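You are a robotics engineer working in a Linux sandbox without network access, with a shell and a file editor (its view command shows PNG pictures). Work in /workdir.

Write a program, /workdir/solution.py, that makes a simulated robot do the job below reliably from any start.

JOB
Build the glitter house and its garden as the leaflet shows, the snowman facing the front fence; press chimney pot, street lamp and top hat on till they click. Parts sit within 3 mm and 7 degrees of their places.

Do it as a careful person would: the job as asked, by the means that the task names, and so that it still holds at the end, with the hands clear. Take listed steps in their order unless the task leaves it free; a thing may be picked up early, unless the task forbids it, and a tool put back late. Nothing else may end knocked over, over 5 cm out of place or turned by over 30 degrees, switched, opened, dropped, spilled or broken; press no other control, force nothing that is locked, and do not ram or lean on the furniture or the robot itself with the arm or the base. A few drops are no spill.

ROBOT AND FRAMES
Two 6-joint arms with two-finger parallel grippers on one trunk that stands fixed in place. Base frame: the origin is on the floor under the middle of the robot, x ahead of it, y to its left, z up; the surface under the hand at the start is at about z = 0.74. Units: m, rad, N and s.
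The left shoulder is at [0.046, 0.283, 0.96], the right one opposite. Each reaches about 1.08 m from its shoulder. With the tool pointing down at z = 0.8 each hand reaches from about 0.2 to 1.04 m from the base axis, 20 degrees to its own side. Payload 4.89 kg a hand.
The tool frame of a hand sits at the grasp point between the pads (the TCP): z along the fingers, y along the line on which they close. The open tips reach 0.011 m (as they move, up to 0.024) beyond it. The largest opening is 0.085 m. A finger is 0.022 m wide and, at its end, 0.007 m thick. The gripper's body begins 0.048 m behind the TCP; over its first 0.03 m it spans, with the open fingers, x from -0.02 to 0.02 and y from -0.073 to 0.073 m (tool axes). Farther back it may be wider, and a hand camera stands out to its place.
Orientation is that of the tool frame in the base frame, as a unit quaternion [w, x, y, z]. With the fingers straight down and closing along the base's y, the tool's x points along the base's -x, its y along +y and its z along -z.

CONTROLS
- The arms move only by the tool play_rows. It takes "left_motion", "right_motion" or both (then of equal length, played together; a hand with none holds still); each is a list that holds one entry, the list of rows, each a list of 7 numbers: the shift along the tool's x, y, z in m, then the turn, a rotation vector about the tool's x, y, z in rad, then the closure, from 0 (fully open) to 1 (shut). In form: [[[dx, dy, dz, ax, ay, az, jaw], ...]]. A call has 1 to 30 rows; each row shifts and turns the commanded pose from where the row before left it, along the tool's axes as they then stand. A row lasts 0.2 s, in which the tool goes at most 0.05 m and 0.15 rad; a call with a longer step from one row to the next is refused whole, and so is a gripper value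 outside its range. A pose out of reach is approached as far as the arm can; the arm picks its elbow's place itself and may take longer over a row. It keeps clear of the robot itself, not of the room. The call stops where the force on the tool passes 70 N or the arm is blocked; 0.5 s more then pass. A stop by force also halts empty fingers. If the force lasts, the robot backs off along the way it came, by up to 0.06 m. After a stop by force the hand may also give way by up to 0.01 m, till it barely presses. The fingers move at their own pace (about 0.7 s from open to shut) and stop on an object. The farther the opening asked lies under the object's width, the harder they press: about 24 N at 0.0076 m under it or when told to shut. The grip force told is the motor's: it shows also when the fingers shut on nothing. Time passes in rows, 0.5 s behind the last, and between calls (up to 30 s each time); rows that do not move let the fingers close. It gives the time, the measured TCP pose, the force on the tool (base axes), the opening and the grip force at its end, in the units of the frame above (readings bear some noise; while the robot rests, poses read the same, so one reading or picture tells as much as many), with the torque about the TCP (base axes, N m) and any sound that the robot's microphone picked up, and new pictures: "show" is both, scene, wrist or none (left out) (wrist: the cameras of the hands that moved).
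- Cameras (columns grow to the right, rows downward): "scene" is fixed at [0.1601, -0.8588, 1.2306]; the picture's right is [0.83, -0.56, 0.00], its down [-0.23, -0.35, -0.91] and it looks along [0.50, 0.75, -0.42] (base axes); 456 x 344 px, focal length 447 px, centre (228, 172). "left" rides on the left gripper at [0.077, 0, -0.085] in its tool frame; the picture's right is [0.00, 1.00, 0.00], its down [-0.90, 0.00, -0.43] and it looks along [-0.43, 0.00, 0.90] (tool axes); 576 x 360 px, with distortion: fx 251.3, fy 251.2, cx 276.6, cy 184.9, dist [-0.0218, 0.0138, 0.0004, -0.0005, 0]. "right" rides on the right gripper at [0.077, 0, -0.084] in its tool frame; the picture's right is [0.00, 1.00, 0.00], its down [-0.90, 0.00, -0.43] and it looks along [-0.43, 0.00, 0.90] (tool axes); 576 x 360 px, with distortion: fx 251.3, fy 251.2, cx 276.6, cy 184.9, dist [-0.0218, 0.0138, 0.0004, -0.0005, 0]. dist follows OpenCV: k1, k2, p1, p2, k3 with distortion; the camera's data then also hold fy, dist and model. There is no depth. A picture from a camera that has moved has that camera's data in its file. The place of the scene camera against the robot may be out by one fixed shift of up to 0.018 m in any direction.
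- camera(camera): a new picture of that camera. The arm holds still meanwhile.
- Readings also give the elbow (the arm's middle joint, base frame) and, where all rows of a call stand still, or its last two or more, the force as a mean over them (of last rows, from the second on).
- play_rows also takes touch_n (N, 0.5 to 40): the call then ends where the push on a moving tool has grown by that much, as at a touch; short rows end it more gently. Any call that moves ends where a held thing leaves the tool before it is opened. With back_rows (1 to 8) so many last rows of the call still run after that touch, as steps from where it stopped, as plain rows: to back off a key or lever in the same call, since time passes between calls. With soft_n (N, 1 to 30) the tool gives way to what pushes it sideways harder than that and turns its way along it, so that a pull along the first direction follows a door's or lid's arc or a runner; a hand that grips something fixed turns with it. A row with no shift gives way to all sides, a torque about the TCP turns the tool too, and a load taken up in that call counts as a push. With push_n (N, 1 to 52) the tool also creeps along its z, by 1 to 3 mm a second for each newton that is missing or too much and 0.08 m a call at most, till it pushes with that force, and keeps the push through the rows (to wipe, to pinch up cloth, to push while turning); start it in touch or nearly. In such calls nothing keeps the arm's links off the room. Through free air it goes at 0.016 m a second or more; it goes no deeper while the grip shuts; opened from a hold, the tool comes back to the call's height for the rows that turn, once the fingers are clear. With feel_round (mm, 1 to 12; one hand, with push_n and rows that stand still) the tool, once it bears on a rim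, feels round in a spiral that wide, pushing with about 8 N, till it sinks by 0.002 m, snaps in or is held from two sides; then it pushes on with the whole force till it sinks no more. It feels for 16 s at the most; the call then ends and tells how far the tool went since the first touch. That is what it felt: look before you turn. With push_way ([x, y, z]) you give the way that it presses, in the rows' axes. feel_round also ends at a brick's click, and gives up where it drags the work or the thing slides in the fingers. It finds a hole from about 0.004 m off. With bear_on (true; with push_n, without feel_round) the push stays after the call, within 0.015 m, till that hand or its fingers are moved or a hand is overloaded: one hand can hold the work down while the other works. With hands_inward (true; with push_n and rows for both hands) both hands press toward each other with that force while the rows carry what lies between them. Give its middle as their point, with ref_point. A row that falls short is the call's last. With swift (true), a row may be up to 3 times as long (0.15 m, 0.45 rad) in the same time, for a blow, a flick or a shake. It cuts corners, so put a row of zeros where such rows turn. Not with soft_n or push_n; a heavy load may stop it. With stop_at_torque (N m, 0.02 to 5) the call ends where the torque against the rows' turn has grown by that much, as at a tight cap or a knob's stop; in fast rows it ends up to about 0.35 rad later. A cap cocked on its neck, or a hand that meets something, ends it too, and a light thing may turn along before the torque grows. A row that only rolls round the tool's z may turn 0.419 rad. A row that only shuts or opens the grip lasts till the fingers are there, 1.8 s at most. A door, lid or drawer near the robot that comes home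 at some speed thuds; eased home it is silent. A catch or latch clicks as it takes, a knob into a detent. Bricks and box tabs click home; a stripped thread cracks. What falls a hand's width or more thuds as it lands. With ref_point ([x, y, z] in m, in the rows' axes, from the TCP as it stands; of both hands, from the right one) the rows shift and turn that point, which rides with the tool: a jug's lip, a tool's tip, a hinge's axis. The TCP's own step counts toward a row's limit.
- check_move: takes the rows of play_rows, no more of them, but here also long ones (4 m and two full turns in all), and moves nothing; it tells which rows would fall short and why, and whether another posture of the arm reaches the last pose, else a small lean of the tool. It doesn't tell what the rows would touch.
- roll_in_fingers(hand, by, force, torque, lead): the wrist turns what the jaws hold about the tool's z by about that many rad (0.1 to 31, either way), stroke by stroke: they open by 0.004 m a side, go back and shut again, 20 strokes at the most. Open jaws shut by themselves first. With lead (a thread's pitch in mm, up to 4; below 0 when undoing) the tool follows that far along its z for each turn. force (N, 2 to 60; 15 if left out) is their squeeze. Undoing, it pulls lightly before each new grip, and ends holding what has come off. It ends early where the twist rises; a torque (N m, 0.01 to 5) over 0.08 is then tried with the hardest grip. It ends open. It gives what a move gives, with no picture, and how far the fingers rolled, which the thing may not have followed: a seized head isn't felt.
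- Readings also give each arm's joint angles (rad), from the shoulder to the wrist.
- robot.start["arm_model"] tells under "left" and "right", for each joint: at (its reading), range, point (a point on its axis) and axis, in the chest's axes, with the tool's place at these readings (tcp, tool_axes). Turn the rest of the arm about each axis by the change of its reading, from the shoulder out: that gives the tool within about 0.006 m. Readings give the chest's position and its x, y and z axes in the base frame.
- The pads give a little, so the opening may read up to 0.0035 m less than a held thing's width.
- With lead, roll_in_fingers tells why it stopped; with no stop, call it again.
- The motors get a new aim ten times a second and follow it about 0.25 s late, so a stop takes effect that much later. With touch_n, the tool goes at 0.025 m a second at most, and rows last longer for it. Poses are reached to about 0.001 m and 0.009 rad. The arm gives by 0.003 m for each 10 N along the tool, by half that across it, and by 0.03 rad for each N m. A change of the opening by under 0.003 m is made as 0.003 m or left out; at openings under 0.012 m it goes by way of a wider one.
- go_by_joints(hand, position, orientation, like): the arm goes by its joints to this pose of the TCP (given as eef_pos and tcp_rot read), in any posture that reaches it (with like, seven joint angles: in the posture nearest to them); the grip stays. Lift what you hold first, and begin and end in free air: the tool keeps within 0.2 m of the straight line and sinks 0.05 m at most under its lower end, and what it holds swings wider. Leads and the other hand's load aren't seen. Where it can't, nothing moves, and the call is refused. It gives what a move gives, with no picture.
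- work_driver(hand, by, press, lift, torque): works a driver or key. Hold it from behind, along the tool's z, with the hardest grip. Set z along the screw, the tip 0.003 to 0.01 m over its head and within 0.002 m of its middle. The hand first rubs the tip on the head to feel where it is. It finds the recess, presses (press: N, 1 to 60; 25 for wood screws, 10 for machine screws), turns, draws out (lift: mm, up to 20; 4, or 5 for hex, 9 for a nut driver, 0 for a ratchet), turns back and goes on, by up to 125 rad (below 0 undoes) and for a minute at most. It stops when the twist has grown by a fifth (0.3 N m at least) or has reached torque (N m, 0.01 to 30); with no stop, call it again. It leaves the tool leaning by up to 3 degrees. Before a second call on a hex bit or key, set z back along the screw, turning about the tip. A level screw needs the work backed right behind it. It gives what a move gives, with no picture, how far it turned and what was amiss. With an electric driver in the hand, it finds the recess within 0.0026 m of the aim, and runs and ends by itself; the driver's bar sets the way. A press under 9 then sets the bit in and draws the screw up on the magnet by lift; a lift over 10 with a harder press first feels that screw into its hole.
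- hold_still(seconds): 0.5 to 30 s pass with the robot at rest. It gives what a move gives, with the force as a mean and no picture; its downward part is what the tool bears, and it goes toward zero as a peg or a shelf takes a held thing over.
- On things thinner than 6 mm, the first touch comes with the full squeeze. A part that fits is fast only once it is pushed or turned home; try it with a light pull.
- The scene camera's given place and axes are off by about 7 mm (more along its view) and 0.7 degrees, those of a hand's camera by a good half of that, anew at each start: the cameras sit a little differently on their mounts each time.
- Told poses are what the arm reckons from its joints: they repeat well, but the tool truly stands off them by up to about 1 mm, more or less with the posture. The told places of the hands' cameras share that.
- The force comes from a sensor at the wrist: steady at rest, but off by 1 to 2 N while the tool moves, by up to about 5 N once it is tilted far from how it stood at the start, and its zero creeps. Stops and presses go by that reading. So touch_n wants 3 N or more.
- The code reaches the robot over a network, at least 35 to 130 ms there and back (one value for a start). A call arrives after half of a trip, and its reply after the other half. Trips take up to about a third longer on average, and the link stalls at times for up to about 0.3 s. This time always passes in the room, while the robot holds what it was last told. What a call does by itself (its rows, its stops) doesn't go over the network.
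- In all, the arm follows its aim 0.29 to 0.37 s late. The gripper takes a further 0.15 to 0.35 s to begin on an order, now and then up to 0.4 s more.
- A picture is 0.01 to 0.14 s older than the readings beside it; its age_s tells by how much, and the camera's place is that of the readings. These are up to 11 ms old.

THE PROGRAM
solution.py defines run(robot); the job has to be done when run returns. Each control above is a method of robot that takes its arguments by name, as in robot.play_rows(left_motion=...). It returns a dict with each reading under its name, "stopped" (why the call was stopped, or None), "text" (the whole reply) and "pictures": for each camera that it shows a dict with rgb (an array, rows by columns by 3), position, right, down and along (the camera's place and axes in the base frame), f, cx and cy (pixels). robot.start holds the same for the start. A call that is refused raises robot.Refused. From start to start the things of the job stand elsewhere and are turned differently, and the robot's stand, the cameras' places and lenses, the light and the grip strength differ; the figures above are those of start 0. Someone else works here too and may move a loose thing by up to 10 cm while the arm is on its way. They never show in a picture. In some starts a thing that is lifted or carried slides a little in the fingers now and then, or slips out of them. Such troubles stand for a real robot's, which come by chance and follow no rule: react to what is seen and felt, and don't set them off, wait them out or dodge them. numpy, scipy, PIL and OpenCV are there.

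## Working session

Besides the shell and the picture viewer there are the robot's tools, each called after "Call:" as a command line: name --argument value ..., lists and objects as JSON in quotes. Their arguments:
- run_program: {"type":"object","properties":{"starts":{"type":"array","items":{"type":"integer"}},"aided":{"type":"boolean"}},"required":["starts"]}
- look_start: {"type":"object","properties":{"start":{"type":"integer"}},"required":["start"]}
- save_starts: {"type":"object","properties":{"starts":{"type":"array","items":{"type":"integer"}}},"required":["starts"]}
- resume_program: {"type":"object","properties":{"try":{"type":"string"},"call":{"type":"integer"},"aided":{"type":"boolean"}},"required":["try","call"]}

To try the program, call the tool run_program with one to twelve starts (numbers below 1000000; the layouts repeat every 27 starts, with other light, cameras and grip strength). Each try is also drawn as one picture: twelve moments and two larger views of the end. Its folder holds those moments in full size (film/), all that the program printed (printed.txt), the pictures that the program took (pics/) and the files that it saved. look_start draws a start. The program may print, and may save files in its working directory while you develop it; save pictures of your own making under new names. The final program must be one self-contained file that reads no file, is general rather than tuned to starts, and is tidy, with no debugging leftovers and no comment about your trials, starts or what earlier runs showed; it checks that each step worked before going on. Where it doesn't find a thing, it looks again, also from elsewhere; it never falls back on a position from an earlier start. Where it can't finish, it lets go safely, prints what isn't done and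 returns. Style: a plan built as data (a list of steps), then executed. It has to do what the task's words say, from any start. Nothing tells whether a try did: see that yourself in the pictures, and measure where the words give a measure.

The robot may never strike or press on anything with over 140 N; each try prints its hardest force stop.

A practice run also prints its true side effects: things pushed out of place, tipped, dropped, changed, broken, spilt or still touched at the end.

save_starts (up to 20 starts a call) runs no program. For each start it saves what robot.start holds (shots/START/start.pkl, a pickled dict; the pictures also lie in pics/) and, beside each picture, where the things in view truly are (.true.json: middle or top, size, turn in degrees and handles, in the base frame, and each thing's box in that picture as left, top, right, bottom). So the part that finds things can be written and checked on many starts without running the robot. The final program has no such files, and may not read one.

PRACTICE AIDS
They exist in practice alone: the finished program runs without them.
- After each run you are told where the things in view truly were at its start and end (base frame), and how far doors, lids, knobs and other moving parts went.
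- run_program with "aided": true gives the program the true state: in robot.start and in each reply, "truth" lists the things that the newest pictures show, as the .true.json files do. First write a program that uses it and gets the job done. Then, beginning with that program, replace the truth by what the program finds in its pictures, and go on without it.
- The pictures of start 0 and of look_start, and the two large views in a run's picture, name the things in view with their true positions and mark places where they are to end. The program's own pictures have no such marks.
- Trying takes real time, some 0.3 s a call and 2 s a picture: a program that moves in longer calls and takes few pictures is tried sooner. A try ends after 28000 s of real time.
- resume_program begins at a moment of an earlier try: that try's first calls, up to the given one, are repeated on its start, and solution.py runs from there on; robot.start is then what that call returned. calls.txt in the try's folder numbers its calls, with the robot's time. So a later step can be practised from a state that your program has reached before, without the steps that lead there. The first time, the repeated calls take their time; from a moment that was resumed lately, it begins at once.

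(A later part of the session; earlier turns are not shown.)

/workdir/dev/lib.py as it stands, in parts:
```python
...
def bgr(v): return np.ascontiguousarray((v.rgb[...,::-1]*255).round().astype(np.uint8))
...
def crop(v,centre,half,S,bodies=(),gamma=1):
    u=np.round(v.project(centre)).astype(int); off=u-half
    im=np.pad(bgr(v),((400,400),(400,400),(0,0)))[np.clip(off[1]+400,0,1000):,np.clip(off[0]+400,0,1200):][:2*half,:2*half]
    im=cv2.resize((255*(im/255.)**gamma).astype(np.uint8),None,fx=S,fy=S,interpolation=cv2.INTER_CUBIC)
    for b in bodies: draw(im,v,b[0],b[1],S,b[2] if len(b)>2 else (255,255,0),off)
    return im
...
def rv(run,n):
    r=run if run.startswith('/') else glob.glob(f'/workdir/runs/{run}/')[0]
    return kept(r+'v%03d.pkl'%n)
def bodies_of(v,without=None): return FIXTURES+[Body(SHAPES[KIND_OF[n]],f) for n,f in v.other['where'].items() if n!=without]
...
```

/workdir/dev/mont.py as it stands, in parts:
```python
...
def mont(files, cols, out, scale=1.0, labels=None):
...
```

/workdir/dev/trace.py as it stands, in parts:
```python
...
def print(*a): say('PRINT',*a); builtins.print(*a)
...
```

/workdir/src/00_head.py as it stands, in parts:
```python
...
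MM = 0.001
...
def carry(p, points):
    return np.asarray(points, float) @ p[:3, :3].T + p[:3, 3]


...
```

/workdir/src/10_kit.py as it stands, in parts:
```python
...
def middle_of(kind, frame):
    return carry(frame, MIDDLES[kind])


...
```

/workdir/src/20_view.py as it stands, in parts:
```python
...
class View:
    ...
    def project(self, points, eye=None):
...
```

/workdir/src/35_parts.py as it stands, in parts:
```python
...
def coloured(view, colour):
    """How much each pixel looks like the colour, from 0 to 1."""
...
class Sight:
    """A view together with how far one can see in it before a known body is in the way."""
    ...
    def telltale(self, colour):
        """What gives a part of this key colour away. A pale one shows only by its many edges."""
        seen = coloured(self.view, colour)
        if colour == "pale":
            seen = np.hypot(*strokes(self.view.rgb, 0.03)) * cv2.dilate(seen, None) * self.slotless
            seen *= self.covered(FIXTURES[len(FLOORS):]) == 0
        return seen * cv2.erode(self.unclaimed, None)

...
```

```bash
cd /workdir && cat src/70_build.py
```

```text
# ---------------------------------------------------------------------------- keeping track

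# Views as (sideways shift, yaw, tilt), for the right hand; the left takes their mirror images.
CALIBRATION = ((0, -65, -10), (0, 0, -15), (0, 0, 22), (0, 85, 5))
SURVEY = ((0.04, -140, 15), (0.08, -12, 15), (-0.08, 12, 15), (-0.04, 140, 15))
INSPECTION = ((0, -130, 20), (-0.05, -70, 25), (0, 0, 25), (0.05, 70, 25), (0, 130, 20))
ZONES = (-0.28, 0.0, 0.28)
SURE, LIKELY, DOUBTFUL = 0.45, 0.3, 0.15


class Bench:
    """Knows where the parts are, by looking with whichever hand is at work."""

    def __init__(self, robot):
        self.hands = {side: Hand(robot, side) for side in ("right", "left")}
        self.hand = self.hands["right"]
        self.where, self.done, self.refuted = {}, set(), []

    def parts(self, *without):
        return [Body(SHAPES[STEPS[name].kind], frame) for name, frame in self.where.items()
                if name not in without]

    def sights(self, views, without=None):
        bodies = FIXTURES + self.parts(without)
        return [Sight(view, bodies) for view in views]

    def use(self, side):
        if side != self.hand.side:
            self.hand.travel(self.hand.parking(), Relief(self.parts()))
            self.hand = self.hands[side]

    def look(self, tools):
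        """A picture from each of the tool poses, or from above it where there is no room."""
        hand, relief, views = self.hand, Relief(self.parts()), []
        for tool in tools:
            tool = raised(tool, relief.lift([tool], hand_skin(whole_mm(hand.gap))))
            if hand.reaches(tool):
                hand.travel(tool, relief)
                views.append(hand.view())
        return views

    def look_over(self, y, views, distance, spin=0):
        mirror = -self.hand.sign
        return self.look([viewing(np.array([-0.01, y + mirror * shift, 0]), mirror * (yaw + spin) * DEG,
                                  tilt * DEG, distance) for shift, yaw, tilt in views])

    def find_plate(self):
        """Parks both hands, finds the plate and has each hand take its bearings from it."""
        for hand in self.hands.values():
            hand.move(raised(hand.aim, max(0, hand.parking()[2, 3] - hand.aim[2, 3])))
            hand.move(hand.parking())
        for x, y in ((0.58, 0), (0.5, -0.2), (0.5, 0.2), (0.66, 0)):
            around = pose([x, y, TABLE_HEIGHT - TABLE * MM])
            self.hand.move(viewing(around[:3, 3], 0, 5 * DEG, 0.42))
            score, kit = match_plate(self.hand.view(), around, 0.36, np.arange(-30, 31, 3) * DEG)
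            if score > 0.5:
                break
        else:
            raise Trouble("the base plate is nowhere to be seen")
        for hand in self.hands.values():
            hand.work_in(kit)
        for side in self.hands:
            self.use(side)
            self.take_bearings()
            self.take_stock(ZONES[0 if side == "right" else 2])

    def take_bearings(self):
        for spin in (0, 20, -20):
            views = self.look_over(0, CALIBRATION, 0.23, spin)
            kit = max((match_plate(view, pose(), 0.2, np.arange(-6, 7, 2) * DEG) for view in views),
                      key=lambda match: match[0])[1]
            kit, share = calibrate(views, kit)
            if share > 0.8:
                self.hand.camera.white = plate_white(views, kit)
                return self.hand.work_in(kit)
            self.hand.camera.error = np.zeros(6)
        raise Trouble(f"the {self.hand.side} camera cannot make out the plate's slots")

    def goal(self, step):
        place = pose(np.array(step.place) * MM, yawed(step.yaw * DEG))
        return pose(carry(self.where[step.on], place[:3, 3])) if step.on else place

    def slots(self, step):
        """The slots in which a flat part may be standing."""
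        return RACK_SLOTS + [self.goal(step)] if step.kind in PANELS else []

    def loose_steps(self):
        """This hand's remaining steps, those with the most telling parts first."""
        steps = [step for step in PLAN if step.side == self.hand.side and step.name not in self.done]
        return sorted(steps, key=lambda step: list(KINDS).index(step.kind))

    def contradicts(self, views, name):
        """Whether the pictures show the part's place without the part."""
        kind, steps = STEPS[name].kind, np.linspace(-3, 3, 5) * MM
        shifts = np.array([(x, y, 0) for x in steps for y in steps])
        score, share = likeness(self.sights(views, name), kind, self.where[name], shifts,
                                only="pale" if kind == "fence" else None)
        return share.mean() > 0.5 and score.max() < 0.22

    def take_stock(self, near):
        """Checks that the loose parts are still where they were, and searches for any others."""
        known = [step.name for step in self.loose_steps() if step.name in self.where]
        if known:
            middle = np.mean([self.where[name][1, 3] for name in known])
            views = self.look_over(middle, [(0, 0, 10)], 0.36)
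            for name in known:
                if self.contradicts(views, name):
                    near = self.where.pop(name)[1, 3]
        zones = sorted(ZONES, key=lambda y: abs(y - near))
        surveys = [(np.clip(near, -0.3, 0.3), 0), (zones[0], 30), (zones[1], 0), (zones[2], 0)]
        for y, spin in surveys:
            lost = [step for step in self.loose_steps() if step.name not in self.where]
            if not lost:
                return
            views = self.look_over(y, SURVEY, 0.33 - spin / 1000, spin)
            scores = [self.search(views, step, y) for step in lost]
            for step, score in zip(lost, scores):
                if DOUBTFUL < score < SURE and self.look_closely(step) is None:
                    if self.search(views, step, y) > DOUBTFUL:
                        self.look_closely(step)
        self.refuted.clear()

    def search(self, views, step, y):
        """Notes the likeliest place of the part in the pictures, and returns how likely it is."""
        sights, kind = self.sights(views), step.kind

        def plausible(frame):
            known_empty = any(np.linalg.norm(middle_of(kind, frame) - place) < 15 * MM
                              for other, place in self.refuted if other == kind)
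            sunk = lowest(kind, frame) < (TABLE - 6) * MM
            return not (known_empty or sunk or overlaps(kind, frame, self.parts()))

        def likeliest(found):
            return best_of(one for one in found if one.score > 0 and plausible(one.frame))

        best = likeliest(in_slot(sights, kind, slot) for slot in self.slots(step))
        if best.score < (DOUBTFUL if kind == "fence" else SURE):
            spots = colour_spots(sights, kind, (-0.155, 0.16), (y - 0.28, y + 0.26), 5)
            best = likeliest([best, *recognise(sights, kind, spots)])
        if best.score > DOUBTFUL:
            self.where[step.name] = best.frame
        return best.score

    def refit(self, sights, step, found):
        """Takes a flat part to stand in a slot where it is near one, and finds the snowman's nose."""
        if step.kind == "snowman":
            return faced(sights, found.frame)
        middle = middle_of(step.kind, found.frame)
        near = [slot for slot in self.slots(step)
                if np.linalg.norm(middle_of(step.kind, slot) - middle) < 12 * MM]
        slotted = best_of(in_slot(sights, step.kind, slot) for slot in near)
        return slotted if slotted.score > 0.75 * found.score else found

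    def look_closely(self, step, expected=False):
        """The part's pose from two close views, or None if it is not about where it was.

        Unless it is expected in just that pose, all other ways of lying there are tried as well.
        """
        kind = step.kind
        for _ in range(3):
            guess = self.where[step.name]
            views = self.look(viewpoints(self.hand, kind, guess, self.parts(step.name)))
            if not views:
                break
            sights = self.sights(views, step.name)
            found = settled(sights, kind, guess)
            if found.score < LIKELY or not (expected or kind in PANELS):
                x, y, _ = middle_of(kind, guess)
                spots = colour_spots(sights, kind, (x - 0.05, x + 0.05), (y - 0.05, y + 0.05), 1)
                found = best_of([found, *recognise(sights, kind, spots)])
            found = self.refit(sights, step, found)
            if found.score < (DOUBTFUL + 0.05 if expected else LIKELY):
                break
            self.where[step.name] = afloat(kind, found.frame)
            if np.linalg.norm(middle_of(kind, found.frame) - middle_of(kind, guess)) < 15 * MM:
                return self.where[step.name]
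        self.refuted.append((kind, middle_of(kind, self.where.pop(step.name))))
        return None


# ---------------------------------------------------------------------------- building

TRIES = 12
MOST_COST = 14
HOVER = 30
PICK_MARGINS, PLACE_MARGINS = (3, 4, 6, 9), (3, 5, 8)

# Somewhere to take a part to, with a guess at what it will cost to go on from there.
Stop = namedtuple("Stop", "cost frame fit aside", defaults=((0, 0),))


class Builder(Bench):
    """Carries out the steps."""

    def __init__(self, robot):
        super().__init__(robot)
        self.clicked = set()

    def seated(self, step, frame, leeway=1.0):
        goal, turns = self.goal(step), KINDS[step.kind].turns
        miss = np.linalg.norm(middle_of(step.kind, frame) - middle_of(step.kind, goal))
        twist = wrapped(turns * (heading(frame) - heading(goal))) / max(turns, 1)
        return (miss < step.fit.slack * MM and abs(twist) < 3.2 * DEG * leeway
                and tilt_of(frame) < (20 if step.fit.clicks else 6) * DEG)

    def carry_out(self, step):
        """Works at the step till the part is seen in its place."""
        self.use(step.side)
        just_put, detours, troubles = False, 0, 0
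        for _ in range(TRIES):
            try:
                if troubles and step.on and not just_put:
                    self.redo(STEPS[step.on])
                if not just_put:
                    self.take_stock(self.hand.now[1, 3])
                if step.name not in self.where or self.look_closely(step, just_put) is None:
                    raise Trouble("it is not where it was last seen")
                if not self.seated(step, self.where[step.name]):
                    just_put = self.advance(step, 1.5 * detours, 0.15 * troubles)
                    detours += not just_put
                elif step.fit.clicks and step.name not in self.clicked:
                    self.press_home(step)
                else:
                    return self.done.add(step.name)
            except Trouble as trouble:
                print(f"{step.name}: {trouble}")
                self.let_go()
                just_put, troubles = False, troubles + 1
        raise Trouble(f"the {step.name} would not go into its place")

    def redo(self, step):
        """Looks at a finished step's part again, and puts it right if need be."""
        self.done.discard(step.name)
        self.carry_out(step)

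    def advance(self, step, reluctance, whim):
        """Takes the part to its place if it can, and says so. Else it takes it to a stopover,
        or a neighbour out of its way."""
        place = Stop(0, self.goal(step), step.fit, step.aside)
        here = middle_of(step.kind, self.where[step.name])
        reached = self.bring(step, [place, *self.stopovers(step, here, reluctance)], whim)
        if reached:
            return reached is place
        distances = {other: np.linalg.norm(middle_of(other.kind, self.where[other.name]) - here)
                     for other in PLAN if other.name in self.where.keys() - self.done - {step.name}}
        for other in sorted(distances, key=distances.get):
            if distances[other] < 0.11 and self.look_closely(other) is not None:
                if self.bring(other, self.stopovers(other, here, 0), whim):
                    return False
        raise Trouble("there is no room to take it")

    def stopovers(self, step, away_from, reluctance):
        """Free places to put the part down in, with a guess at the cost of going on from there."""
        kind, others, stops = step.kind, self.parts(step.name), []
        for spot in Relief(others).free_spots(3):
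            attitudes = [] if kind in PANELS else [(1.5, np.eye(3))]
            attitudes += [(3.5, yawed(yaw * DEG) @ pitched(KINDS[kind].tilts[1] * DEG))
                          for yaw in range(0, 360, 60)]
            attitudes += [(7, self.where[step.name][:3, :3])] * (kind not in PANELS)
            for cost, axes in attitudes:
                frame = pose(spot - axes @ MIDDLES[kind], axes)
                frame = raised(frame, spot[2] + 2.5 * MM - lowest(kind, frame))
                stops.append(Stop(cost + reluctance, frame, REST))
        if kind in PANELS:
            stops += [Stop(1.5 + reluctance, slot, SLOT) for slot in RACK_SLOTS
                      if clearance(carry(slot, part_skin(kind)), others, 0.01) > 5 * MM]
        return sorted((stop for stop in stops if np.linalg.norm(stop.frame[:3, 3] - away_from) > 0.05),
                      key=lambda stop: stop.cost)

    def bring(self, step, stops, whim):
        """Takes the part to the stop that costs least in all, and returns that stop, if any."""
        riders = [name for name in self.done if STEPS[name].on == step.name]
        hand, kind, others = self.hand, step.kind, Relief(self.parts(step.name, *riders))
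        source = Stand(hand, kind, self.where[step.name], others, PICK_MARGINS)
        limit, move, chosen = MOST_COST + stops[-1].cost if stops else 0, NO_MOVE, None
        for stop in stops:
            if limit - stop.cost > 1:
                target = Stand(hand, kind, stop.frame, others, PLACE_MARGINS)
                other = best_move(source, target, min(limit - stop.cost, MOST_COST), whim)
                if other.take:
                    limit, move, chosen = other.cost + stop.cost - 0.2, other, stop
        if chosen:
            held = self.pick(step, move, source.relief)
            origin = move.take.tool @ move.held
            del self.where[step.name]
            self.refuted.clear()
            try:
                self.put(step, held, chosen._replace(frame=move.leave.tool @ move.held), move.leave)
            except Trouble:
                slotted = kind in PANELS and lowest(kind, origin) < -7 * MM and tilt_of(origin) < 0.1
                if hand.holding:
                    self.put(step, held, Stop(0, origin, SLOT if slotted else REST), move.take)
                raise
        return chosen

    def pick(self, step, move, relief):
        """Grips the part. Returns its pose in the tool frame."""
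        hand, take = self.hand, move.take.tool
        top = carry(self.where[step.name], CORNERS[step.kind])[:, 2].max()
        rise = top + 15 * MM - carry(take, hand_skin(whole_mm(move.take.opening)))[:, 2].min()
        hand.travel(raised(take, rise), relief, opening=move.take.opening)
        if self.contradicts([hand.view()], step.name):
            raise Trouble("it has been moved")
        if hand.feel_to(take, 4 * MM) and hand.now[2, 3] > take[2, 3] + 3 * MM:
            raise Trouble("the fingers met something on their way down")
        hand.open_to(move.width - KINDS[step.kind].squeeze * MM)
        miss, width = inverse(hand.now) @ take, hand.gap
        try:
            if not hand.pinches() or abs(width - move.width) > 3 * MM:
                raise Trouble(f"the fingers closed to {whole_mm(width)} mm")
            hand.holding = True
            hand.lift_off()
        except Trouble:
            hand.open_to(move.take.opening)
            raise
        return pose(miss[:3, 3] * [1, 0, 1], turn(turn_vector(miss[:3, :3]) * [0, 1, 0])) @ move.held

    def put(self, step, held, stop, berth):
        """Carries the held part to the stop, fits it there and lets go."""
        hand = self.hand
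        over = shifted(stop.frame, np.array([*stop.aside, stop.fit.depth + HOVER]) * MM)
        hand.travel(over @ inverse(held), Relief(self.parts()), carry(held, part_skin(step.kind)))
        held = self.regauged(step.kind, held)
        hand.clicked = False
        self.enter(held, stop)
        if stop.fit.clicks:
            for force in (8, 13, 18):
                if not hand.clicked:
                    hand.push(force)
            if hand.clicked:
                self.clicked.add(step.name)
        self.where[step.name] = raised(stop.frame, -2.5 * MM * (stop.fit is REST and stop.cost > 0))
        hand.open_to(berth.opening)

    def regauged(self, kind, held):
        """The held part's pose in the tool frame, corrected where the camera shows that it has
        shifted sideways or turned. How far it has slid down is left for the touch to tell."""
        hand = self.hand
        believed = hand.now @ held
        seen = seen_in_hand(self.sights([hand.view()])[0], kind, believed)
        shift = middle_of(kind, seen.frame) - middle_of(kind, believed)
        lean = angle_between(seen.frame[:3, 2], believed[:3, 2])
        if seen.score > SURE and (np.linalg.norm(shift[:2]) > 2.2 * MM or lean > 4 * DEG):
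            return inverse(hand.now) @ raised(seen.frame, -shift[2])
        return held

    def enter(self, held, stop):
        """Lowers the held part till it is in its slot or over its peg.

        It is in when it stands well under the rim. The rim counts as high as the highest touch,
        since a part that has slid down in the fingers meets everything early.
        """
        hand, fit = self.hand, stop.fit

        def tool(probe, above):
            x, y, spin = probe
            frame = shifted(stop.frame, np.array([x, y, above]) * MM)
            return frame @ pose(axes=yawed(spin * DEG)) @ inverse(held)

        def height():
            return ((hand.now - tool((0, 0, 0), 0))[2, 3]) / MM

        rim, start, probes, misses = fit.depth, fit.depth + HOVER, list(fit.probes), {}
        if any(stop.aside):
            if hand.feel_to(tool((*stop.aside, 0), fit.depth + 4)):
                rim = height()
            start = rim + 4
            hand.move(tool((*stop.aside, 0), start), step=3 * MM)
        while probes:
            probe = probes.pop(0)
            hand.move(tool(probe, start), step=3 * MM)
            hand.feel_to(tool(probe, -12))
            rim = max(rim, height())
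            if fit.feels and height() > max(1.5, rim - 7):
                hand.push(8)
            if fit.feels and height() > rim - 4.5:
                hand.push(10, feel_round=3)
            if fit is REST or height() <= rim - 4.5:
                return
            probes[:0] = [earlier for earlier in misses if misses[earlier] <= rim - 4.5]
            misses = {p: at for p, at in {**misses, probe: height()}.items() if at > rim - 4.5}
            start = rim + (4 if rim > fit.depth + 12 else fit.depth + 3)
            hand.move(raised(hand.aim, (start - height()) * MM), step=4 * MM)
        raise Trouble("it found no way in")

    def press_home(self, step):
        """Presses on the part's top with the shut fingers till it clicks."""
        hand, relief = self.hand, Relief(self.parts(step.name))
        top = carry(self.where[step.name], 2 * MIDDLES[step.kind])
        tools = np.array([pose(top, tool_axes(yaw * DEG)) @ pose([0, 3 * MM, -tip_reach(0)])
                          for yaw in range(0, 360, 30)])
        berth = best_berth(hand, (relief, relief), tools, 0, (0,))
        if berth.tool is None:
            raise Trouble("there is no room to press it")
        hand.travel(raised(berth.tool, 15 * MM), Relief(self.parts()), opening=0)
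        hand.clicked = False
        hand.feel_to(raised(berth.tool, -6 * MM))
        for force in (15, 25, 35, 45, 52):
            if not hand.clicked:
                hand.push(force)
        if not hand.clicked and hand.now[2, 3] > berth.tool[2, 3] + 3 * MM:
            raise Trouble("it does not go home")
        self.clicked.add(step.name)

    def let_go(self):
        """Sets down whatever the hand still holds, right where it is."""
        hand = self.hand
        with contextlib.suppress(Trouble):
            if hand.holding:
                hand.feel_to(raised(hand.aim, -0.3), 3 * MM)
                hand.open_to(hand.gap + 10 * MM)

    def disturbed(self):
        """The steps whose parts, from the roof on, no longer look as if they were in their places.
        What went before is in the roof's shadow and held by it."""
        self.use("right")
        views = self.look_over(0, INSPECTION, 0.27)
        for step in PLAN[PLAN.index(STEPS["roof"]):]:
            sights, frame = self.sights(views, step.name), self.where[step.name]
            found = self.refit(sights, step, settled(sights, step.kind, frame))
            if found.score < DOUBTFUL or not self.seated(step, found.frame, leeway=1.8):
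                yield step

    def finish(self):
        """Lets go and takes the hand out of the way."""
        self.let_go()
        self.hand.travel(self.hand.parking(), Relief(self.parts()))


def run(robot):
    builder = Builder(robot)
    try:
        builder.find_plate()
        for step in PLAN:
            builder.carry_out(step)
        for step in list(builder.disturbed()):
            builder.redo(step)
    except (Trouble, robot.Refused) as trouble:
        print(f"Stopped: {trouble}")
    with contextlib.suppress(Trouble, robot.Refused):
        builder.finish()
    missing = [step.name for step in PLAN if step.name not in builder.done]
    print("Not done: " + ", ".join(missing) if missing else "The house and its garden are built.")
```

```bash
cd /workdir && cat dev/trace.py dev/lib.py dev/ed.py dev/resume.py dev/drops.py dev/sum.py dev/py dev/build.sh; ls runs | tail -40; du -sh runs
```

```text
import pickle, json, builtins, time, traceback
np.set_printoptions(suppress=True, linewidth=200, precision=1)
_out=open('log.txt','w'); _S=dict(n=0,calls=0,truth=[],t=0,b=None,t0=time.time())
def say(*a): builtins.print('[%d %.0f %.0f]'%(_S['calls'],_S['t'],time.time()-_S['t0']),*a,file=_out,flush=True)
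def print(*a): say('PRINT',*a); builtins.print(*a)
NAMES={'side wall':'side wall','back gable':'back gable','door gable':'door gable','garden gate':'gate','picket fence':'fence','small glitter tree':'small tree','tall glitter tree':'tall tree','battery tea light':'tea light','glitter roof':'roof','snowman':'snowman','chimney pot':'chimney pot','street lamp':'street lamp','top hat':'top hat'}
def _things(rep):
    tr=rep.get('truth'); return (tr['things'] if isinstance(tr,dict) else tr) or []
class Spy:
    def __init__(s,robot): s.r=robot; s.start=robot.start; s.Refused=robot.Refused; _S['start']=robot.start
    def __getattr__(s,k):
        def call(**a):
            rep=getattr(s.r,k)(**a); _S['calls']+=1; _S['t']=rep.get('time',_S['t']); _S['rep']=rep
            if k=='camera': _S['truth']=_things(rep)
            if rep.get('heard'): say('  heard',rep['heard'])
            st=rep.get('stopped')
            if st and 'as much as was asked' not in st: say('  stopped',st[:150])
            if k=='play_rows' and ('short' in rep['text'] or 'reach' in rep['text']): say('  text',[l[:200] for l in rep['text'].split('\n') if 'short' in l])
            return rep
        return call
def vs(kind,frame):
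    h=_S['b'].hand; f=inverse(h.base)@frame; c=middle_of(kind,f); ts=[t for t in _S['truth'] if NAMES.get(t['name'])==kind]
    if not ts: return '-'
    t=min(ts,key=lambda t:np.linalg.norm(c-t['centre'])); n=max(KINDS[kind].turns,1)
    return 'err %s tilt %.1f/%.1f'%((c-t['centre'])*1000,tilt_of(f)/DEG,t['tilt'])+(' yaw %.1f'%(wrapped((heading(f)-(t['yaw']+90)*DEG)*n)/n/DEG) if KINDS[kind].turns else '')
def short(f): return '%s t%.0f y%.0f'%(f[:3,3]*1000,tilt_of(f)/DEG,heading(f)/DEG)
def wrap(owner,name,after=None,before=None):
    old=getattr(owner,name) if not isinstance(owner,dict) else owner[name]
    def new(*a,**k):
        if before: before(*a,**k)
        r=old(*a,**k)
        if after: after(r,*a,**k)
        return r
    if isinstance(owner,dict): owner[name]=new
    else: setattr(owner,name,new)
def keep(v,h):
    b=_S['b']; _S['n']+=1; v.no=_S['n']
    pickle.dump(dict(rgb=(v.rgb*255).round().astype(np.uint8),position=v.told[:3,3],right=v.told[:3,0],down=v.told[:3,1],along=v.told[:3,2],f=v.focal[0],fy=v.focal[1],cx=v.centre[0],cy=v.centre[1],dist=v.dist,error=v.camera.error,white=v.camera.white,tool=v.tool,gap=v.gap,other=dict(base=h.base,side=h.side,where=dict(b.where),truth=_S['truth'],done=set(b.done),call=_S['calls'])),open('v%03d.pkl'%v.no,'wb'))
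wrap(Hand,'view',keep)
wrap(Builder,'__init__',lambda r,b,rob:_S.update(b=b))
wrap(globals(),'calibrate',lambda r,*a:say('cal share %.2f'%r[1],short(r[0]),a[0][0].camera.error[:3]*1000))
wrap(Bench,'search',lambda r,b,views,step,*a:say('search v%d'%views[0].no,step.name,'%.2f'%r,short(b.where[step.name]) if step.name in b.where else None))
wrap(Bench,'contradicts',lambda r,b,views,name:r and say('CONTRADICTS v%d'%views[0].no,name))
_sc={}
wrap(globals(),'judged',lambda r,*a:_sc.__setitem__(r.frame[:3,:3].tobytes()+r.frame[:2,3].tobytes(),r.score))
wrap(Bench,'look_closely',lambda r,b,step,*a:say('close v%d'%(_S['n']-1),step.name,*(['NONE'] if r is None else ['%.2f'%_sc.get(r[:3,:3].tobytes()+r[:2,3].tobytes(),-1),short(r),vs(step.kind,r)])))
wrap(globals(),'seen_in_hand',lambda r,s,kind,f:say('inhand v%d'%s.view.no,kind,'%.2f'%r.score,'moved',(middle_of(kind,r.frame)-middle_of(kind,f))*1000,'| prior',vs(kind,f),'| fit',vs(kind,r.frame)) or pickle.dump((kind,f),open('h%03d.pkl'%s.view.no,'wb')))
wrap(Builder,'pick',lambda r,b,step,m,rel:say('picked gap %.1f f %.0f'%(b.hand.gap*1000,_S['rep'][b.hand.side+'_gripper_force'])),lambda b,step,m,rel:say('move %.1f take %.1f lean %.0f open %.0f leave %.1f lean %.0f open %.0f'%(m.cost,m.take.cost,angle_between(m.take.tool[:3,2],-UP)/DEG,m.take.opening*1000,m.leave.cost,angle_between(m.leave.tool[:3,2],-UP)/DEG,m.leave.opening*1000),'to',short(m.leave.tool@m.held)))
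wrap(Builder,'enter',lambda r,b,*a:_S.update(seat=None),lambda b,held,stop:_S.update(seat=stop.frame@inverse(held),seat2=stop.frame@inverse(held)))
wrap(Hand,'feel_to',lambda r,h,goal,*a,**k:(r or _S.get('seat') is not None) and say('  touch' if r else '  free',(h.now-(goal if _S.get('seat') is None else _S['seat']))[:3,3]*1000,h.force))
wrap(Hand,'push',lambda r,h,f,**k:say('  push',f,*k,(h.now-_S['seat2'])[:3,3]*1000,h.force))
wrap(Hand,'confirms',lambda r,h,t:r or say('  BARRED',short(t),_S['rep']['text'][:150]))
wrap(Builder,'refit',lambda r,b,s,step,f:len(s)>2 and say('inspect',step.name,'%.2f'%r.score,b.seated(step,r.frame),short(r.frame)))
wrap(Builder,'carry_out',None,lambda b,step:(say('== STEP',step.name),pickle.dump(dict(where=b.where,done=b.done,clicked=b.clicked,side=b.hand.side,hands={s:(h.base,h.camera.error,h.camera.white,h.aim,h.jaw) for s,h in b.hands.items()},call=_S['calls'],start={k:_S['start'][k] for k in ('arm_model','chest position','chest axes')}),open('state_%s.pkl'%step.name.replace(' ','_'),'wb'))))
_mv=Hand.move
def _move(h,goal,*a,**k):
    try: _mv(h,goal,*a,**k)
    except Trouble: say('  MOVEFAIL',(h.now-goal)[:3,3]*1000,apart(h.now,goal)[1]/DEG,h.force,short(goal)); raise
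Hand.move=_move
_run=run
def run(robot):
    try: _run(Spy(robot))
    except Exception: say(traceback.format_exc()); builtins.print('CRASH',traceback.format_exc()[-300:])
    say('END')
import glob, sys, os, pickle, json, time
sys.path.insert(0,'/workdir/dev')
from mont import mont
for _f in sorted(glob.glob('/workdir/src/[0-9]*.py')): exec(compile(open(_f).read(),_f,'exec'))
KIND_OF={s.name:s.kind for s in PLAN}
np.set_printoptions(suppress=True, linewidth=200, precision=3)
def load_pic(f):
    j=json.load(open(f[:-4]+'.json')); j['rgb']=cv2.imread(f)[...,::-1]; return j
def truth(s):
    T={}
    for c in ('scene','right','left'):
        for t in json.load(open(f'/workdir/shots/{s}/pics/000_{c}.true.json'))['things']: T[(t['name'],tuple(t['centre']))]=t
    return list(T.values())
def true_kit(s):
    g=[t for t in truth(s) if t['name']=='garden gate'][0]['centre']; return pose([g[0]+0.065,g[1]-0.202,0.762])
def kept(f,base=np.eye(4)):
    d=pickle.load(open(f,'rb')); c=Camera(); c.error=d['error']; c.white=d.get('white'); v=View(d,c,base,base@d['tool'],d['gap']); v.other=d.get('other'); return v
def bgr(v): return np.ascontiguousarray((v.rgb[...,::-1]*255).round().astype(np.uint8))
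def rect(v,o,ex,ey,w,h,res):
    a,b=np.meshgrid((np.arange(int(w/res))+.5)*res-w/2,(np.arange(int(h/res))+.5)*res-h/2)
    return v.sample(bgr(v),v.project(np.array(o)+a[...,None]*np.array(ex)+b[...,None]*np.array(ey)),True)
from vis import grid
def lastrun(): return sorted(glob.glob('/workdir/runs/*/'))[-1]
def draw(im,v,pieces,frame,S=1,col=(0,255,0),off=(0,0)):
    for p in pieces:
        P=carry(frame,p.corners)
        h=ConvexHull(p.corners); 
        es=set()
        for k,(s,nb) in enumerate(zip(h.simplices,h.neighbors)):
            for j in range(3):
                n1,n2=h.equations[k],h.equations[nb[j]]
                e=carry(inverse(frame),v.eye[:3,3]); f1=n1[:3]@e+n1[3]>0; f2=n2[:3]@e+n2[3]>0
                if f1!=f2 or (f1 and n1[:3]@n2[:3]<0.5 and p.colour is None): es.add(tuple(sorted(np.delete(s,j))))
        for a,b in es:
            L=P[a]+np.linspace(0,1,20)[:,None]*(P[b]-P[a]); L=L[carry(inverse(v.eye),L)[:,2]>0.03]
            q=carry(inverse(v.eye),L); L=L[np.hypot(q[:,0],q[:,1])<1.6*q[:,2]]
            if len(L)>1: cv2.polylines(im,[np.round(((v.project(L)-off+.5)*S-.5)*8).astype(np.int32)],False,col,1,cv2.LINE_AA,3)
    return im
def crop(v,centre,half,S,bodies=(),gamma=1):
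    u=np.round(v.project(centre)).astype(int); off=u-half
    im=np.pad(bgr(v),((400,400),(400,400),(0,0)))[np.clip(off[1]+400,0,1000):,np.clip(off[0]+400,0,1200):][:2*half,:2*half]
    im=cv2.resize((255*(im/255.)**gamma).astype(np.uint8),None,fx=S,fy=S,interpolation=cv2.INTER_CUBIC)
    for b in bodies: draw(im,v,b[0],b[1],S,b[2] if len(b)>2 else (255,255,0),off)
    return im
NAMES={'side wall':'side wall','back gable':'back gable','door gable':'door gable','garden gate':'gate','picket fence':'fence','small glitter tree':'small tree','tall glitter tree':'tall tree','battery tea light':'tea light','glitter roof':'roof','snowman':'snowman','chimney pot':'chimney pot','street lamp':'street lamp','top hat':'top hat'}
DATA=sorted(glob.glob('/workdir/runs/01[23]_start*/'),key=lambda r:int(r[:-1].split('start')[1]))
def sno(r): return int(r.rstrip('/').split('start')[1])
def data(r):
    d=json.load(open(r+'truth.json')); return np.array(d['kr']),np.array(d['kl']),d['things']
def views_of(r,names,side='right'):
    kr,kl,T=data(r); k=kr if side=='right' else kl
    W=plate_white([kept(r+f'cal_{side}{i}.pkl') for i in range(4)],k); vs=[kept(r+n+'.pkl',inverse(k)) for n in names]
    for v in vs: v.camera.white=W
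    return vs
def vs_truth(kind,frame,T):
    c=carry(frame,MIDDLES[kind]); ts=[t for t in T if NAMES.get(t['name'])==kind]
    if not ts: return None
    t=min(ts,key=lambda t:np.linalg.norm(c-t['centre'])); 
    return (c-t['centre'])*1000,tilt_of(frame)/DEG,t['tilt'],wrapped((heading(frame)-(t['yaw']+90)*DEG)*max(KINDS[kind].turns,1))/max(KINDS[kind].turns,1)/DEG if KINDS[kind].turns else 0
def rv(run,n):
    r=run if run.startswith('/') else glob.glob(f'/workdir/runs/{run}/')[0]
    return kept(r+'v%03d.pkl'%n)
def bodies_of(v,without=None): return FIXTURES+[Body(SHAPES[KIND_OF[n]],f) for n,f in v.other['where'].items() if n!=without]
class Rob:
    def check_move(s,**k): return {'text':'every row is in reach'}
def restore(run,step):
    st=pickle.load(open(f'/workdir/runs/{run}/state_{step.replace(" ","_")}.pkl','rb'))
    rob=Rob(); rob.start=pickle.load(open('/workdir/shots/%d/start.pkl'%(int(run.split('start')[1])%27),'rb')); rob.start.update(st.get('start',{}))
    b=Builder(rob); b.where,b.done=st['where'],st['done']
    for s,(base,err,white,aim,jaw) in st['hands'].items():
        h=b.hands[s]; h.work_in(inverse(base)); h.camera.error,h.camera.white,h.aim,h.jaw=err,white,aim,jaw
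    s=[p for p in PLAN if p.name==step][0]; b.hand=b.hands[s.side]
    return b,s
def short(f): return '%s t%.0f y%.0f'%(np.round(f[:3,3]*1000,1),tilt_of(f)/DEG,heading(f)/DEG)
def desc(m):
    if not m.take: return 'NONE'
    def e(b): return '%.1f/l%d/o%d'%(b.cost,angle_between(b.tool[:3,2],-UP)/DEG,b.opening*1000-m.width*1000)
    return '%.1f(%s>%s)'%(m.cost,e(m.take),e(m.leave))
def sub(f,a,b,n=1):
    f=f if f.startswith('/') else [x for x in __import__('glob').glob('/workdir/src/'+f+'*')][0]
    s=open(f).read(); assert a in s,(f,a); open(f,'w').write(s.replace(a,b) if n==0 else s.replace(a,b,n))
def between(f,a,b,new):
    f=f if f.startswith('/') else [x for x in __import__('glob').glob('/workdir/src/'+f+'*')][0]
    s=open(f).read(); i=s.index(a); j=s.index(b,i) if b else len(s); open(f,'w').write(s[:i]+new+s[j:])
# usage: resume.py run "step name" [extra tail file] -> builds solution.py that resumes at this step; prints the call
import sys,pickle,base64,subprocess,os
run,step=sys.argv[1:3]
st=pickle.load(open(f'/workdir/runs/{run}/state_{step.replace(" ","_")}.pkl','rb'))
if 'start' not in st:
    d=pickle.load(open('/workdir/shots/%s/start.pkl'%run.split('start')[1],'rb')); st['start']={k:d[k] for k in ('arm_model','chest position','chest axes')}
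tail='''
import base64
_ST=pickle.loads(base64.b64decode(%r))
def restored(b):
    b.where,b.done,b.clicked=_ST['where'],_ST['done'],_ST['clicked']
    for s,(base,err,white,aim,jaw) in _ST['hands'].items():
        h=b.hands[s]; h.work_in(inverse(base)); h.camera.error,h.camera.white,h.aim,h.jaw=err,white,aim,jaw
    b.hand=b.hands[_ST['side']]; _S['calls']=_ST['call']
    for k,v in _ST.get('extra',{}).items(): setattr(b,k,v)
Builder.find_plate=restored
_run2=run
def run(robot):
    robot.start.update(_ST['start']); _run2(robot)
_co=Builder.carry_out
class _Enough(Exception): pass
def _carry(b,step):
    if step.name not in b.done: _co(b,step)
    if step.name==%r: raise _Enough()
Builder.carry_out=_carry
'''%(base64.b64encode(pickle.dumps(st)).decode(),os.environ.get('UNTIL',''))
open('/tmp/tail.py','w').write(tail)
subprocess.run(['/workdir/dev/build.sh','dev/trace.py','/tmp/tail.py',*sys.argv[3:]],check=True)
print('call',st['call'])

# experiment: drop the flat parts here and there, and take pictures of them
def _experiment(b):
    rng=np.random.default_rng(int(abs(b.hand.base[0,3])*1e6)%100000)
    b.use('left'); h=b.hand; b.take_stock(0.28)
    for step in [s for s in PLAN if s.kind in('fence','gate') and s.name not in b.done and s.name in b.where]:
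        try:
            others=Relief(b.parts(step.name)); goal=b.goal(step)
            src=Stand(h,step.kind,b.where[step.name],others,PICK_MARGINS); m=best_move(src,Stand(h,step.kind,goal,others,PLACE_MARGINS),20,0)
            if not m.take: continue
            held=b.pick(step,m,src.relief); origin=b.where.pop(step.name); t=rng.uniform(0.15,1)
            rel=Relief(b.parts()); load=carry(held,part_skin(step.kind))
            tool=h.arm.between(m.take.tool,m.leave.tool,0.005); tool=tool[int(t*(len(tool)-1))]
            tool=raised(tool,rel.lift([tool],np.vstack([load,hand_skin(5)]))+0.012)
            h.travel(tool,rel,load); h.holding=False; h.jaw=0.85
            h.play([shifted(h.aim,np.array([0,-0.012*k,0])) for k in (0,0,1,2,3)]); say('DROPPED',step.name,short(h.now))
        except Trouble as e: say('trouble',e)
    for y in (0.0,0.28):
        vs_=b.look_over(y,SURVEY,0.33); say('survey',y,[v.no for v in vs_])
    vs_=b.look_over(0.15,SURVEY[1:2],0.4)
    for t in [t for t in _S['truth'] if t['name']=='picket fence']:
        c=carry(h.base,t['centre']); f=pose(c-pitched(math.pi/2)@MIDDLES['fence'],pitched(math.pi/2))
        try: say('closeup',c*1000,t['tilt'],t['yaw'],[v.no for v in b.look([raised(p,0.01) for p in viewpoints(h,'fence',f,b.parts())])])
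        except Trouble as e: say('trouble',e)
def _run(robot):
    b=Builder(robot); b.find_plate(); _experiment(b)
# anomalies in run logs: sum.py 026
import sys,glob,re
for r in sorted(glob.glob(f'/workdir/runs/{sys.argv[1]}*/'),key=lambda r:int(r[:-1].split('start')[1])):
    L=open(r+'log.txt').read().split('\n'); steps=[]; cur=['init',[]]
    for l in L:
        if '== STEP' in l: steps.append(cur); cur=[l.split('STEP ')[1],[]]
        cur[1].append(l)
    steps.append(cur); o=[]
    for name,ls in steps:
        t='\n'.join(ls); c=lambda w:len(re.findall(w,t)); f=[]
        if c('] move ')>1: f.append('%dmv'%c('] move '))
        if c('] search')>(8 if name=='init' else 0) and name!='init': f.append('%dse'%c('] search'))
        if c('  touch')>2+c('] move '): f.append('%dto'%c('  touch'))
        if c('PRINT') and not c('PRINT The house'): f.append('%dP'%c('PRINT'))
        if c('BARRED'): f.append('%dB'%c('BARRED'))
        if c('NONE'): f.append('%dN'%c('NONE'))
        if name in('chimney pot','street lamp','top hat') and not c('heard snap'): f.append('NOSNAP')
        sc=[float(x) for x in re.findall(r'close v\d+ [a-z ]+ (\d\.\d\d)',t)]
        if sc and min(sc)<0.38: f.append('sc%.2f'%min(sc))
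        if f: o.append(name+':'+','.join(f))
    ins=[m for m in re.findall(r'inspect ([a-z ]+) (\S+) (\w+)','\n'.join(L)) if float(m[1])<0.25 or m[2]!='True']
    print(r.split('/')[-2],L[-2].split(']')[0]+']',' | '.join(o),'INSP',*['%s %s %s;'%m for m in ins])
#!/bin/bash
export OMP_NUM_THREADS=1 OPENBLAS_NUM_THREADS=1; PYTHONPATH=$PYTHONPATH:/workdir/dev exec python3 "$@"
#!/bin/bash
cd /workdir; cat src/[0-9]*.py "$@" > solution.py; python3 -m py_compile solution.py
017_start0
017_start1
017_start10
017_start3
018_start3
019_start3
020_start1
021_start10
022_start10
023_start1
023_start11
023_start2
023_start3
024_start1
024_start3
025_start13
025_start14
025_start5
025_start6
025_start7
026_start11
026_start12
026_start16
026_start2
026_start3
026_start4
026_start8
026_start9
027_start0
027_start1
027_start10
027_start13
027_start14
027_start15
027_start17
027_start18
027_start19
027_start5
027_start6
027_start7
4.8G	runs
```

```bash
cd /workdir/dev && for s in 7 10 6; do echo "--- $s"; grep -n "top hat" ../runs/027_start$s/log.txt | cut -c1-150 | head -14; done; cat mont.py | head -30
```

```text
--- 7
10:[23 47 218] search v6 top hat 0.32 [-141.4  -24.1   -1.1] t105 y-40
12:[40 117 275] close v14 top hat NONE
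13:[40 117 277] search v6 top hat 0.30 [-132.4  -35.8    8. ] t105 y-23
14:[50 145 303] close v18 top hat NONE
15:[56 155 315] search v20 top hat 0.38 [-161.7 -108.8   -5.4] t144 y-80
16:[71 194 351] close v27 top hat NONE
17:[71 194 353] search v20 top hat 0.38 [-161.7 -108.8   -5.4] t144 y-80
18:[81 222 378] close v31 top hat NONE
19:[90 245 400] search v33 top hat 0.25 [ 151.8 -234.6   13.1] t144 y140
20:[94 259 414] close v37 top hat NONE
21:[94 259 416] search v33 top hat 0.25 [-147.1  165.6  -10.1] t105 y-40
22:[101 276 432] close v39 top hat NONE
23:[107 291 447] search v41 top hat 0.34 [-163.1  376.9   -3.8] t145 y-40
24:[112 305 459] close v44 top hat NONE
--- 10
10:[23 49 227] search v6 top hat 0.42 [ 135.3 -164.6  -10.3] t105 y-122
11:[27 87 252] close v10 top hat 0.38 [ 139.  -167.5   -3.8] t146 y-100 -
126:[454 1036 1343] == STEP top hat
127:[456 1040 1346] CONTRADICTS v114 top hat
128:[464 1058 1365] search v115 top hat 0.37 [ 42.9 -17.4  11.9] t105 y-118
129:[468 1069 1375] close v119 top hat 0.40 [ 40.8 -18.2  12. ] t103 y-116 -
130:[472 1076 1382] close v121 top hat 0.44 [ 39.3 -18.3  12.1] t101 y-117 -
131:[472 1076 1384] PRINT top hat: there is no room to take it
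134:[484 1104 1410] close v127 top hat 0.38 [ 37.3 -18.7  12. ] t105 y-114 -
135:[484 1104 1412] PRINT top hat: there is no room to take it
138:[496 1132 1439] close v133 top hat 0.37 [ 38.2 -19.8  12. ] t105 y-112 -
139:[496 1132 1441] PRINT top hat: there is no room to take it
142:[508 1160 1468] close v139 top hat 0.38 [ 38.3 -20.8  12. ] t105 y-112 -
143:[508 1160 1469] PRINT top hat: there is no room to take it
--- 6
10:[23 47 210] search v6 top hat 0.76 [  71.8 -459.3  -12.1] t103 y124
140:[500 1111 1455] == STEP top hat
141:[506 1125 1467] close v117 top hat 0.75 [  72.3 -459.5  -10. ] t104 y122 -
146:[519 1149 1491] PRINT top hat: the part left the right hand
148:[529 1172 1513] search v121 top hat 0.37 [ 135.2 -167.5   -4.6] t144 y-100
149:[534 1185 1526] close v125 top hat NONE
150:[534 1185 1529] search v121 top hat 0.34 [-132.1  -68.8   13.3] t145 y-60
151:[539 1202 1543] close v127 top hat NONE
152:[545 1212 1554] search v129 top hat 0.37 [-160.8 -114.1   -6. ] t180 y-179
153:[550 1227 1567] close v132 top hat NONE
154:[550 1227 1569] search v129 top hat 0.00 None
155:[556 1241 1583] search v134 top hat 0.57 [ 55.2 -12.5   6.9] t180 y180
157:[566 1266 1610] close v140 top hat 0.46 [ 46.8 -14.7  10.8] t146 y-79 -
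158:[566 1266 1611] PRINT top hat: there is no room to take it
import sys, cv2, numpy as np
def mont(files, cols, out, scale=1.0, labels=None):
    ims=[cv2.imread(f) if isinstance(f,str) else f for f in files]
    h=max(i.shape[0] for i in ims); w=max(i.shape[1] for i in ims)
    rows=(len(ims)+cols-1)//cols
    M=np.zeros((rows*h,cols*w,3),np.uint8)
    for k,i in enumerate(ims):
        i=i.copy()
        if labels: cv2.putText(i,str(labels[k]),(4,16),cv2.FONT_HERSHEY_SIMPLEX,0.55,(0,255,255),2)
        M[(k//cols)*h:(k//cols)*h+i.shape[0],(k%cols)*w:(k%cols)*w+i.shape[1]]=i
    if scale!=1: M=cv2.resize(M,None,fx=scale,fy=scale,interpolation=cv2.INTER_CUBIC if scale>1 else cv2.INTER_AREA)
    cv2.imwrite(out,M)
```

```bash
cd /workdir/dev && cat > h1.py <<'E'
from lib import *
ims=[]
for run,n in (('027_start7',7),('027_start10',7),('027_start6',122)):
    v=rv(run,n); ims.append(bgr(v)); s=Sight(v,bodies_of(v,'top hat'))
    ims.append(cv2.cvtColor((s.telltale('black')*255).astype(np.uint8),cv2.COLOR_GRAY2BGR))
mont(ims,2,'/workdir/v/a.png')
E
./py h1.py
```

```text
(no output)
```

View /workdir/v/a.png

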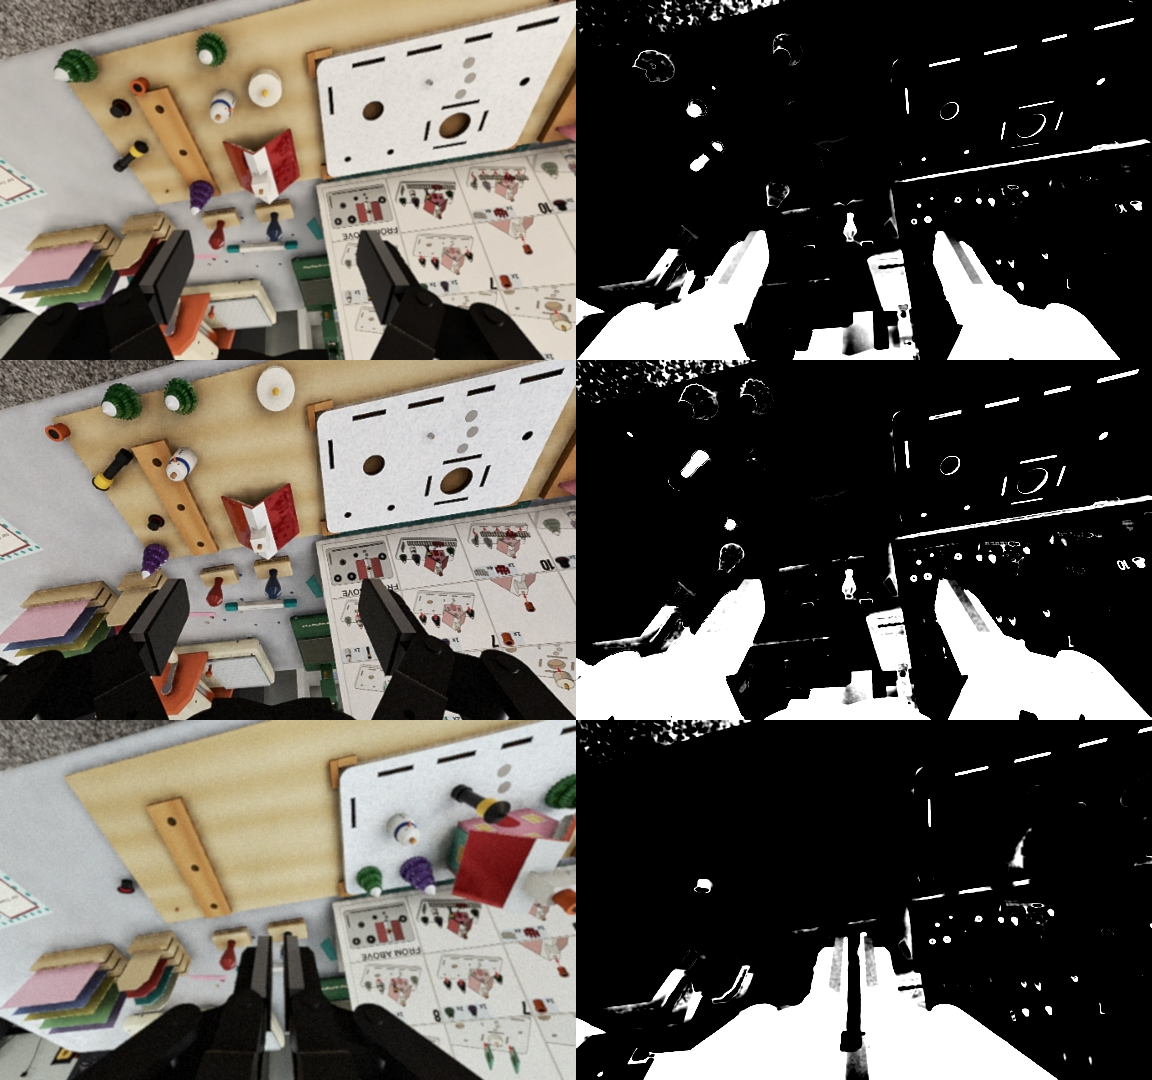

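```bash
cd /workdir/runs && grep -h -B3 -A1 "left the" 02[3-7]*/log.txt | grep -v "^--" | grep -E "picked|stopped|PRINT|inhand" | cut -c1-170 | head -60; ls 027_start6 | head -20; grep -n "" 027_start6/calls.txt | sed -n 510,522p | cut -c1-250
```

```text
[336 717 841] picked gap 32.8 f 24
[338 722 848]   stopped stopped in row 11 (right hand): the held thing left the tool; the commanded pose is now the measured one
[339 723 849] PRINT back tree: the part left the right hand
[87 186 278] picked gap 4.9 f 28
[88 187 280]   stopped stopped in row 5 (left hand): the held thing left the tool; the commanded pose is now the measured one
[92 213 294] picked gap 4.8 f 22
[93 215 297]   stopped stopped in row 2 (left hand): the held thing left the tool; the commanded pose is now the measured one
[338 723 926] picked gap 36.7 f 27
[340 728 931]   stopped stopped in row 13 (right hand): the held thing left the tool; the commanded pose is now the measured one
[341 729 931] PRINT tall tree: the part left the right hand
[619 1409 1732] picked gap 5.2 f 40
[620 1411 1734]   stopped stopped in row 4 (left hand): the held thing left the tool; the commanded pose is now the measured one
[621 1412 1735] PRINT middle fence: the part left the left hand
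[173 416 624] picked gap 4.7 f 22
[174 417 627]   stopped stopped in row 5 (left hand): the held thing left the tool; the commanded pose is now the measured one
[175 418 629] PRINT left wall: the part left the left hand
[319 711 1012] picked gap 36.4 f 24
[321 714 1017]   stopped stopped in row 8 (right hand): the held thing left the tool; the commanded pose is now the measured one
[322 715 1018] PRINT tall tree: the part left the right hand
[97 252 426] picked gap 4.8 f 41
[98 254 429]   stopped stopped in row 6 (left hand): the held thing left the tool; the commanded pose is now the measured one
[99 255 431] PRINT right wall: the part left the left hand
[74 218 367] picked gap 37.7 f 12
[76 221 371]   stopped stopped in row 6 (right hand): the held thing left the tool; the commanded pose is now the measured one
[77 222 372] PRINT tea light: the part left the right hand
[303 698 987] picked gap 36.9 f 21
[305 705 995]   stopped stopped in row 22 (right hand): the held thing left the tool; the commanded pose is now the measured one
[306 706 996] PRINT tall tree: the part left the right hand
[298 706 989] picked gap 35.6 f 19
[300 711 996]   stopped stopped in row 13 (right hand): the held thing left the tool; the commanded pose is now the measured one
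[301 712 998] PRINT tall tree: the part left the right hand
[516 1144 1484] picked gap 16.0 f 32
[518 1148 1490]   stopped stopped in row 11 (right hand): the held thing left the tool; the commanded pose is now the measured one
[519 1149 1491] PRINT top hat: the part left the right hand
calls.txt
film
film.png
h036.pkl
h043.pkl
h050.pkl
h057.pkl
h064.pkl
h071.pkl
h078.pkl
h085.pkl
h092.pkl
h099.pkl
h106.pkl
h113.pkl
log.txt
pics
printed.txt
solution.py
state_back_gable.pkl
510:510 1130.7 s play_rows
511:511 1135.9 s play_rows
512:512 1137.4 s play_rows
513:513 1137.4 s camera
514:514 1140.1 s play_rows
515:515 1141.6 s play_rows
516:516 1143.8 s play_rows
517:517 1145.0 s play_rows
518:518 1147.7 s play_rows
519:519 1148.8 s play_rows
520:520 1153.4 s play_rows
521:521 1153.5 s camera
522:522 1159.1 s play_rows
```

```bash
cd /workdir/dev && cat > h2.py <<'E'
from lib import *
ims=[]
for n in (29,30,31,32):
    v=rv('027_start14',n); ims.append(crop(v,np.array([-22,-181,5])*MM,50,3))
    c=np.round(v.project(np.array([-22,-181,10])*MM)).astype(int); coloured(v,'cream'); h,s,val=v.cache['hsv']
    print(n,v.camera.white,[x[c[1],c[0]].round(2) for x in (h,s,val)],'board',[x[c[1]-25,c[0]].round(2) for x in (h,s,val)])
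for run,n in (('027_start14',7),('027_start7',7),('027_start13',7),('027_start19',7)):
    v=rv(run,n); f=rv(run,n+4).other['where']['tea light']; ims.append(crop(v,middle_of('tea light',f),50,3))
    c=np.round(v.project(carry(f,[0.012,0,0.022]))).astype(int); coloured(v,'cream'); h,s,val=v.cache['hsv']
    print(run,v.camera.white,[x[c[1],c[0]].round(2) for x in (h,s,val)],'board',[x[c[1]-25,c[0]].round(2) for x in (h,s,val)])
mont(ims,4,'/workdir/v/a.png')
E
./py h2.py
```

```text
29 [0.848 0.86  0.865] [np.float32(49.66), np.float32(0.06), np.float32(1.01)] board [np.float32(35.0), np.float32(0.4), np.float32(0.69)]
30 [0.848 0.86  0.865] [np.float32(43.66), np.float32(0.06), np.float32(1.13)] board [np.float32(37.61), np.float32(0.38), np.float32(0.91)]
31 [0.848 0.86  0.865] [np.float32(43.32), np.float32(0.1), np.float32(1.01)] board [np.float32(38.1), np.float32(0.39), np.float32(0.87)]
32 [0.848 0.86  0.865] [np.float32(41.06), np.float32(0.1), np.float32(1.0)] board [np.float32(35.6), np.float32(0.46), np.float32(0.4)]
027_start14 [0.848 0.86  0.865] [np.float32(44.41), np.float32(0.08), np.float32(1.03)] board [np.float32(39.98), np.float32(0.07), np.float32(1.06)]
027_start7 [0.878 0.857 0.83 ] [np.float32(42.25), np.float32(0.07), np.float32(0.95)] board [np.float32(42.01), np.float32(0.09), np.float32(0.98)]
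027_start13 [0.909 0.89  0.883] [np.float32(43.02), np.float32(0.08), np.float32(1.05)] board [np.float32(43.59), np.float32(0.07), np.float32(1.09)]
027_start19 [0.891 0.858 0.809] [np.float32(41.77), np.float32(0.08), np.float32(1.03)] board [np.float32(39.09), np.float32(0.41), np.float32(0.86)]
```

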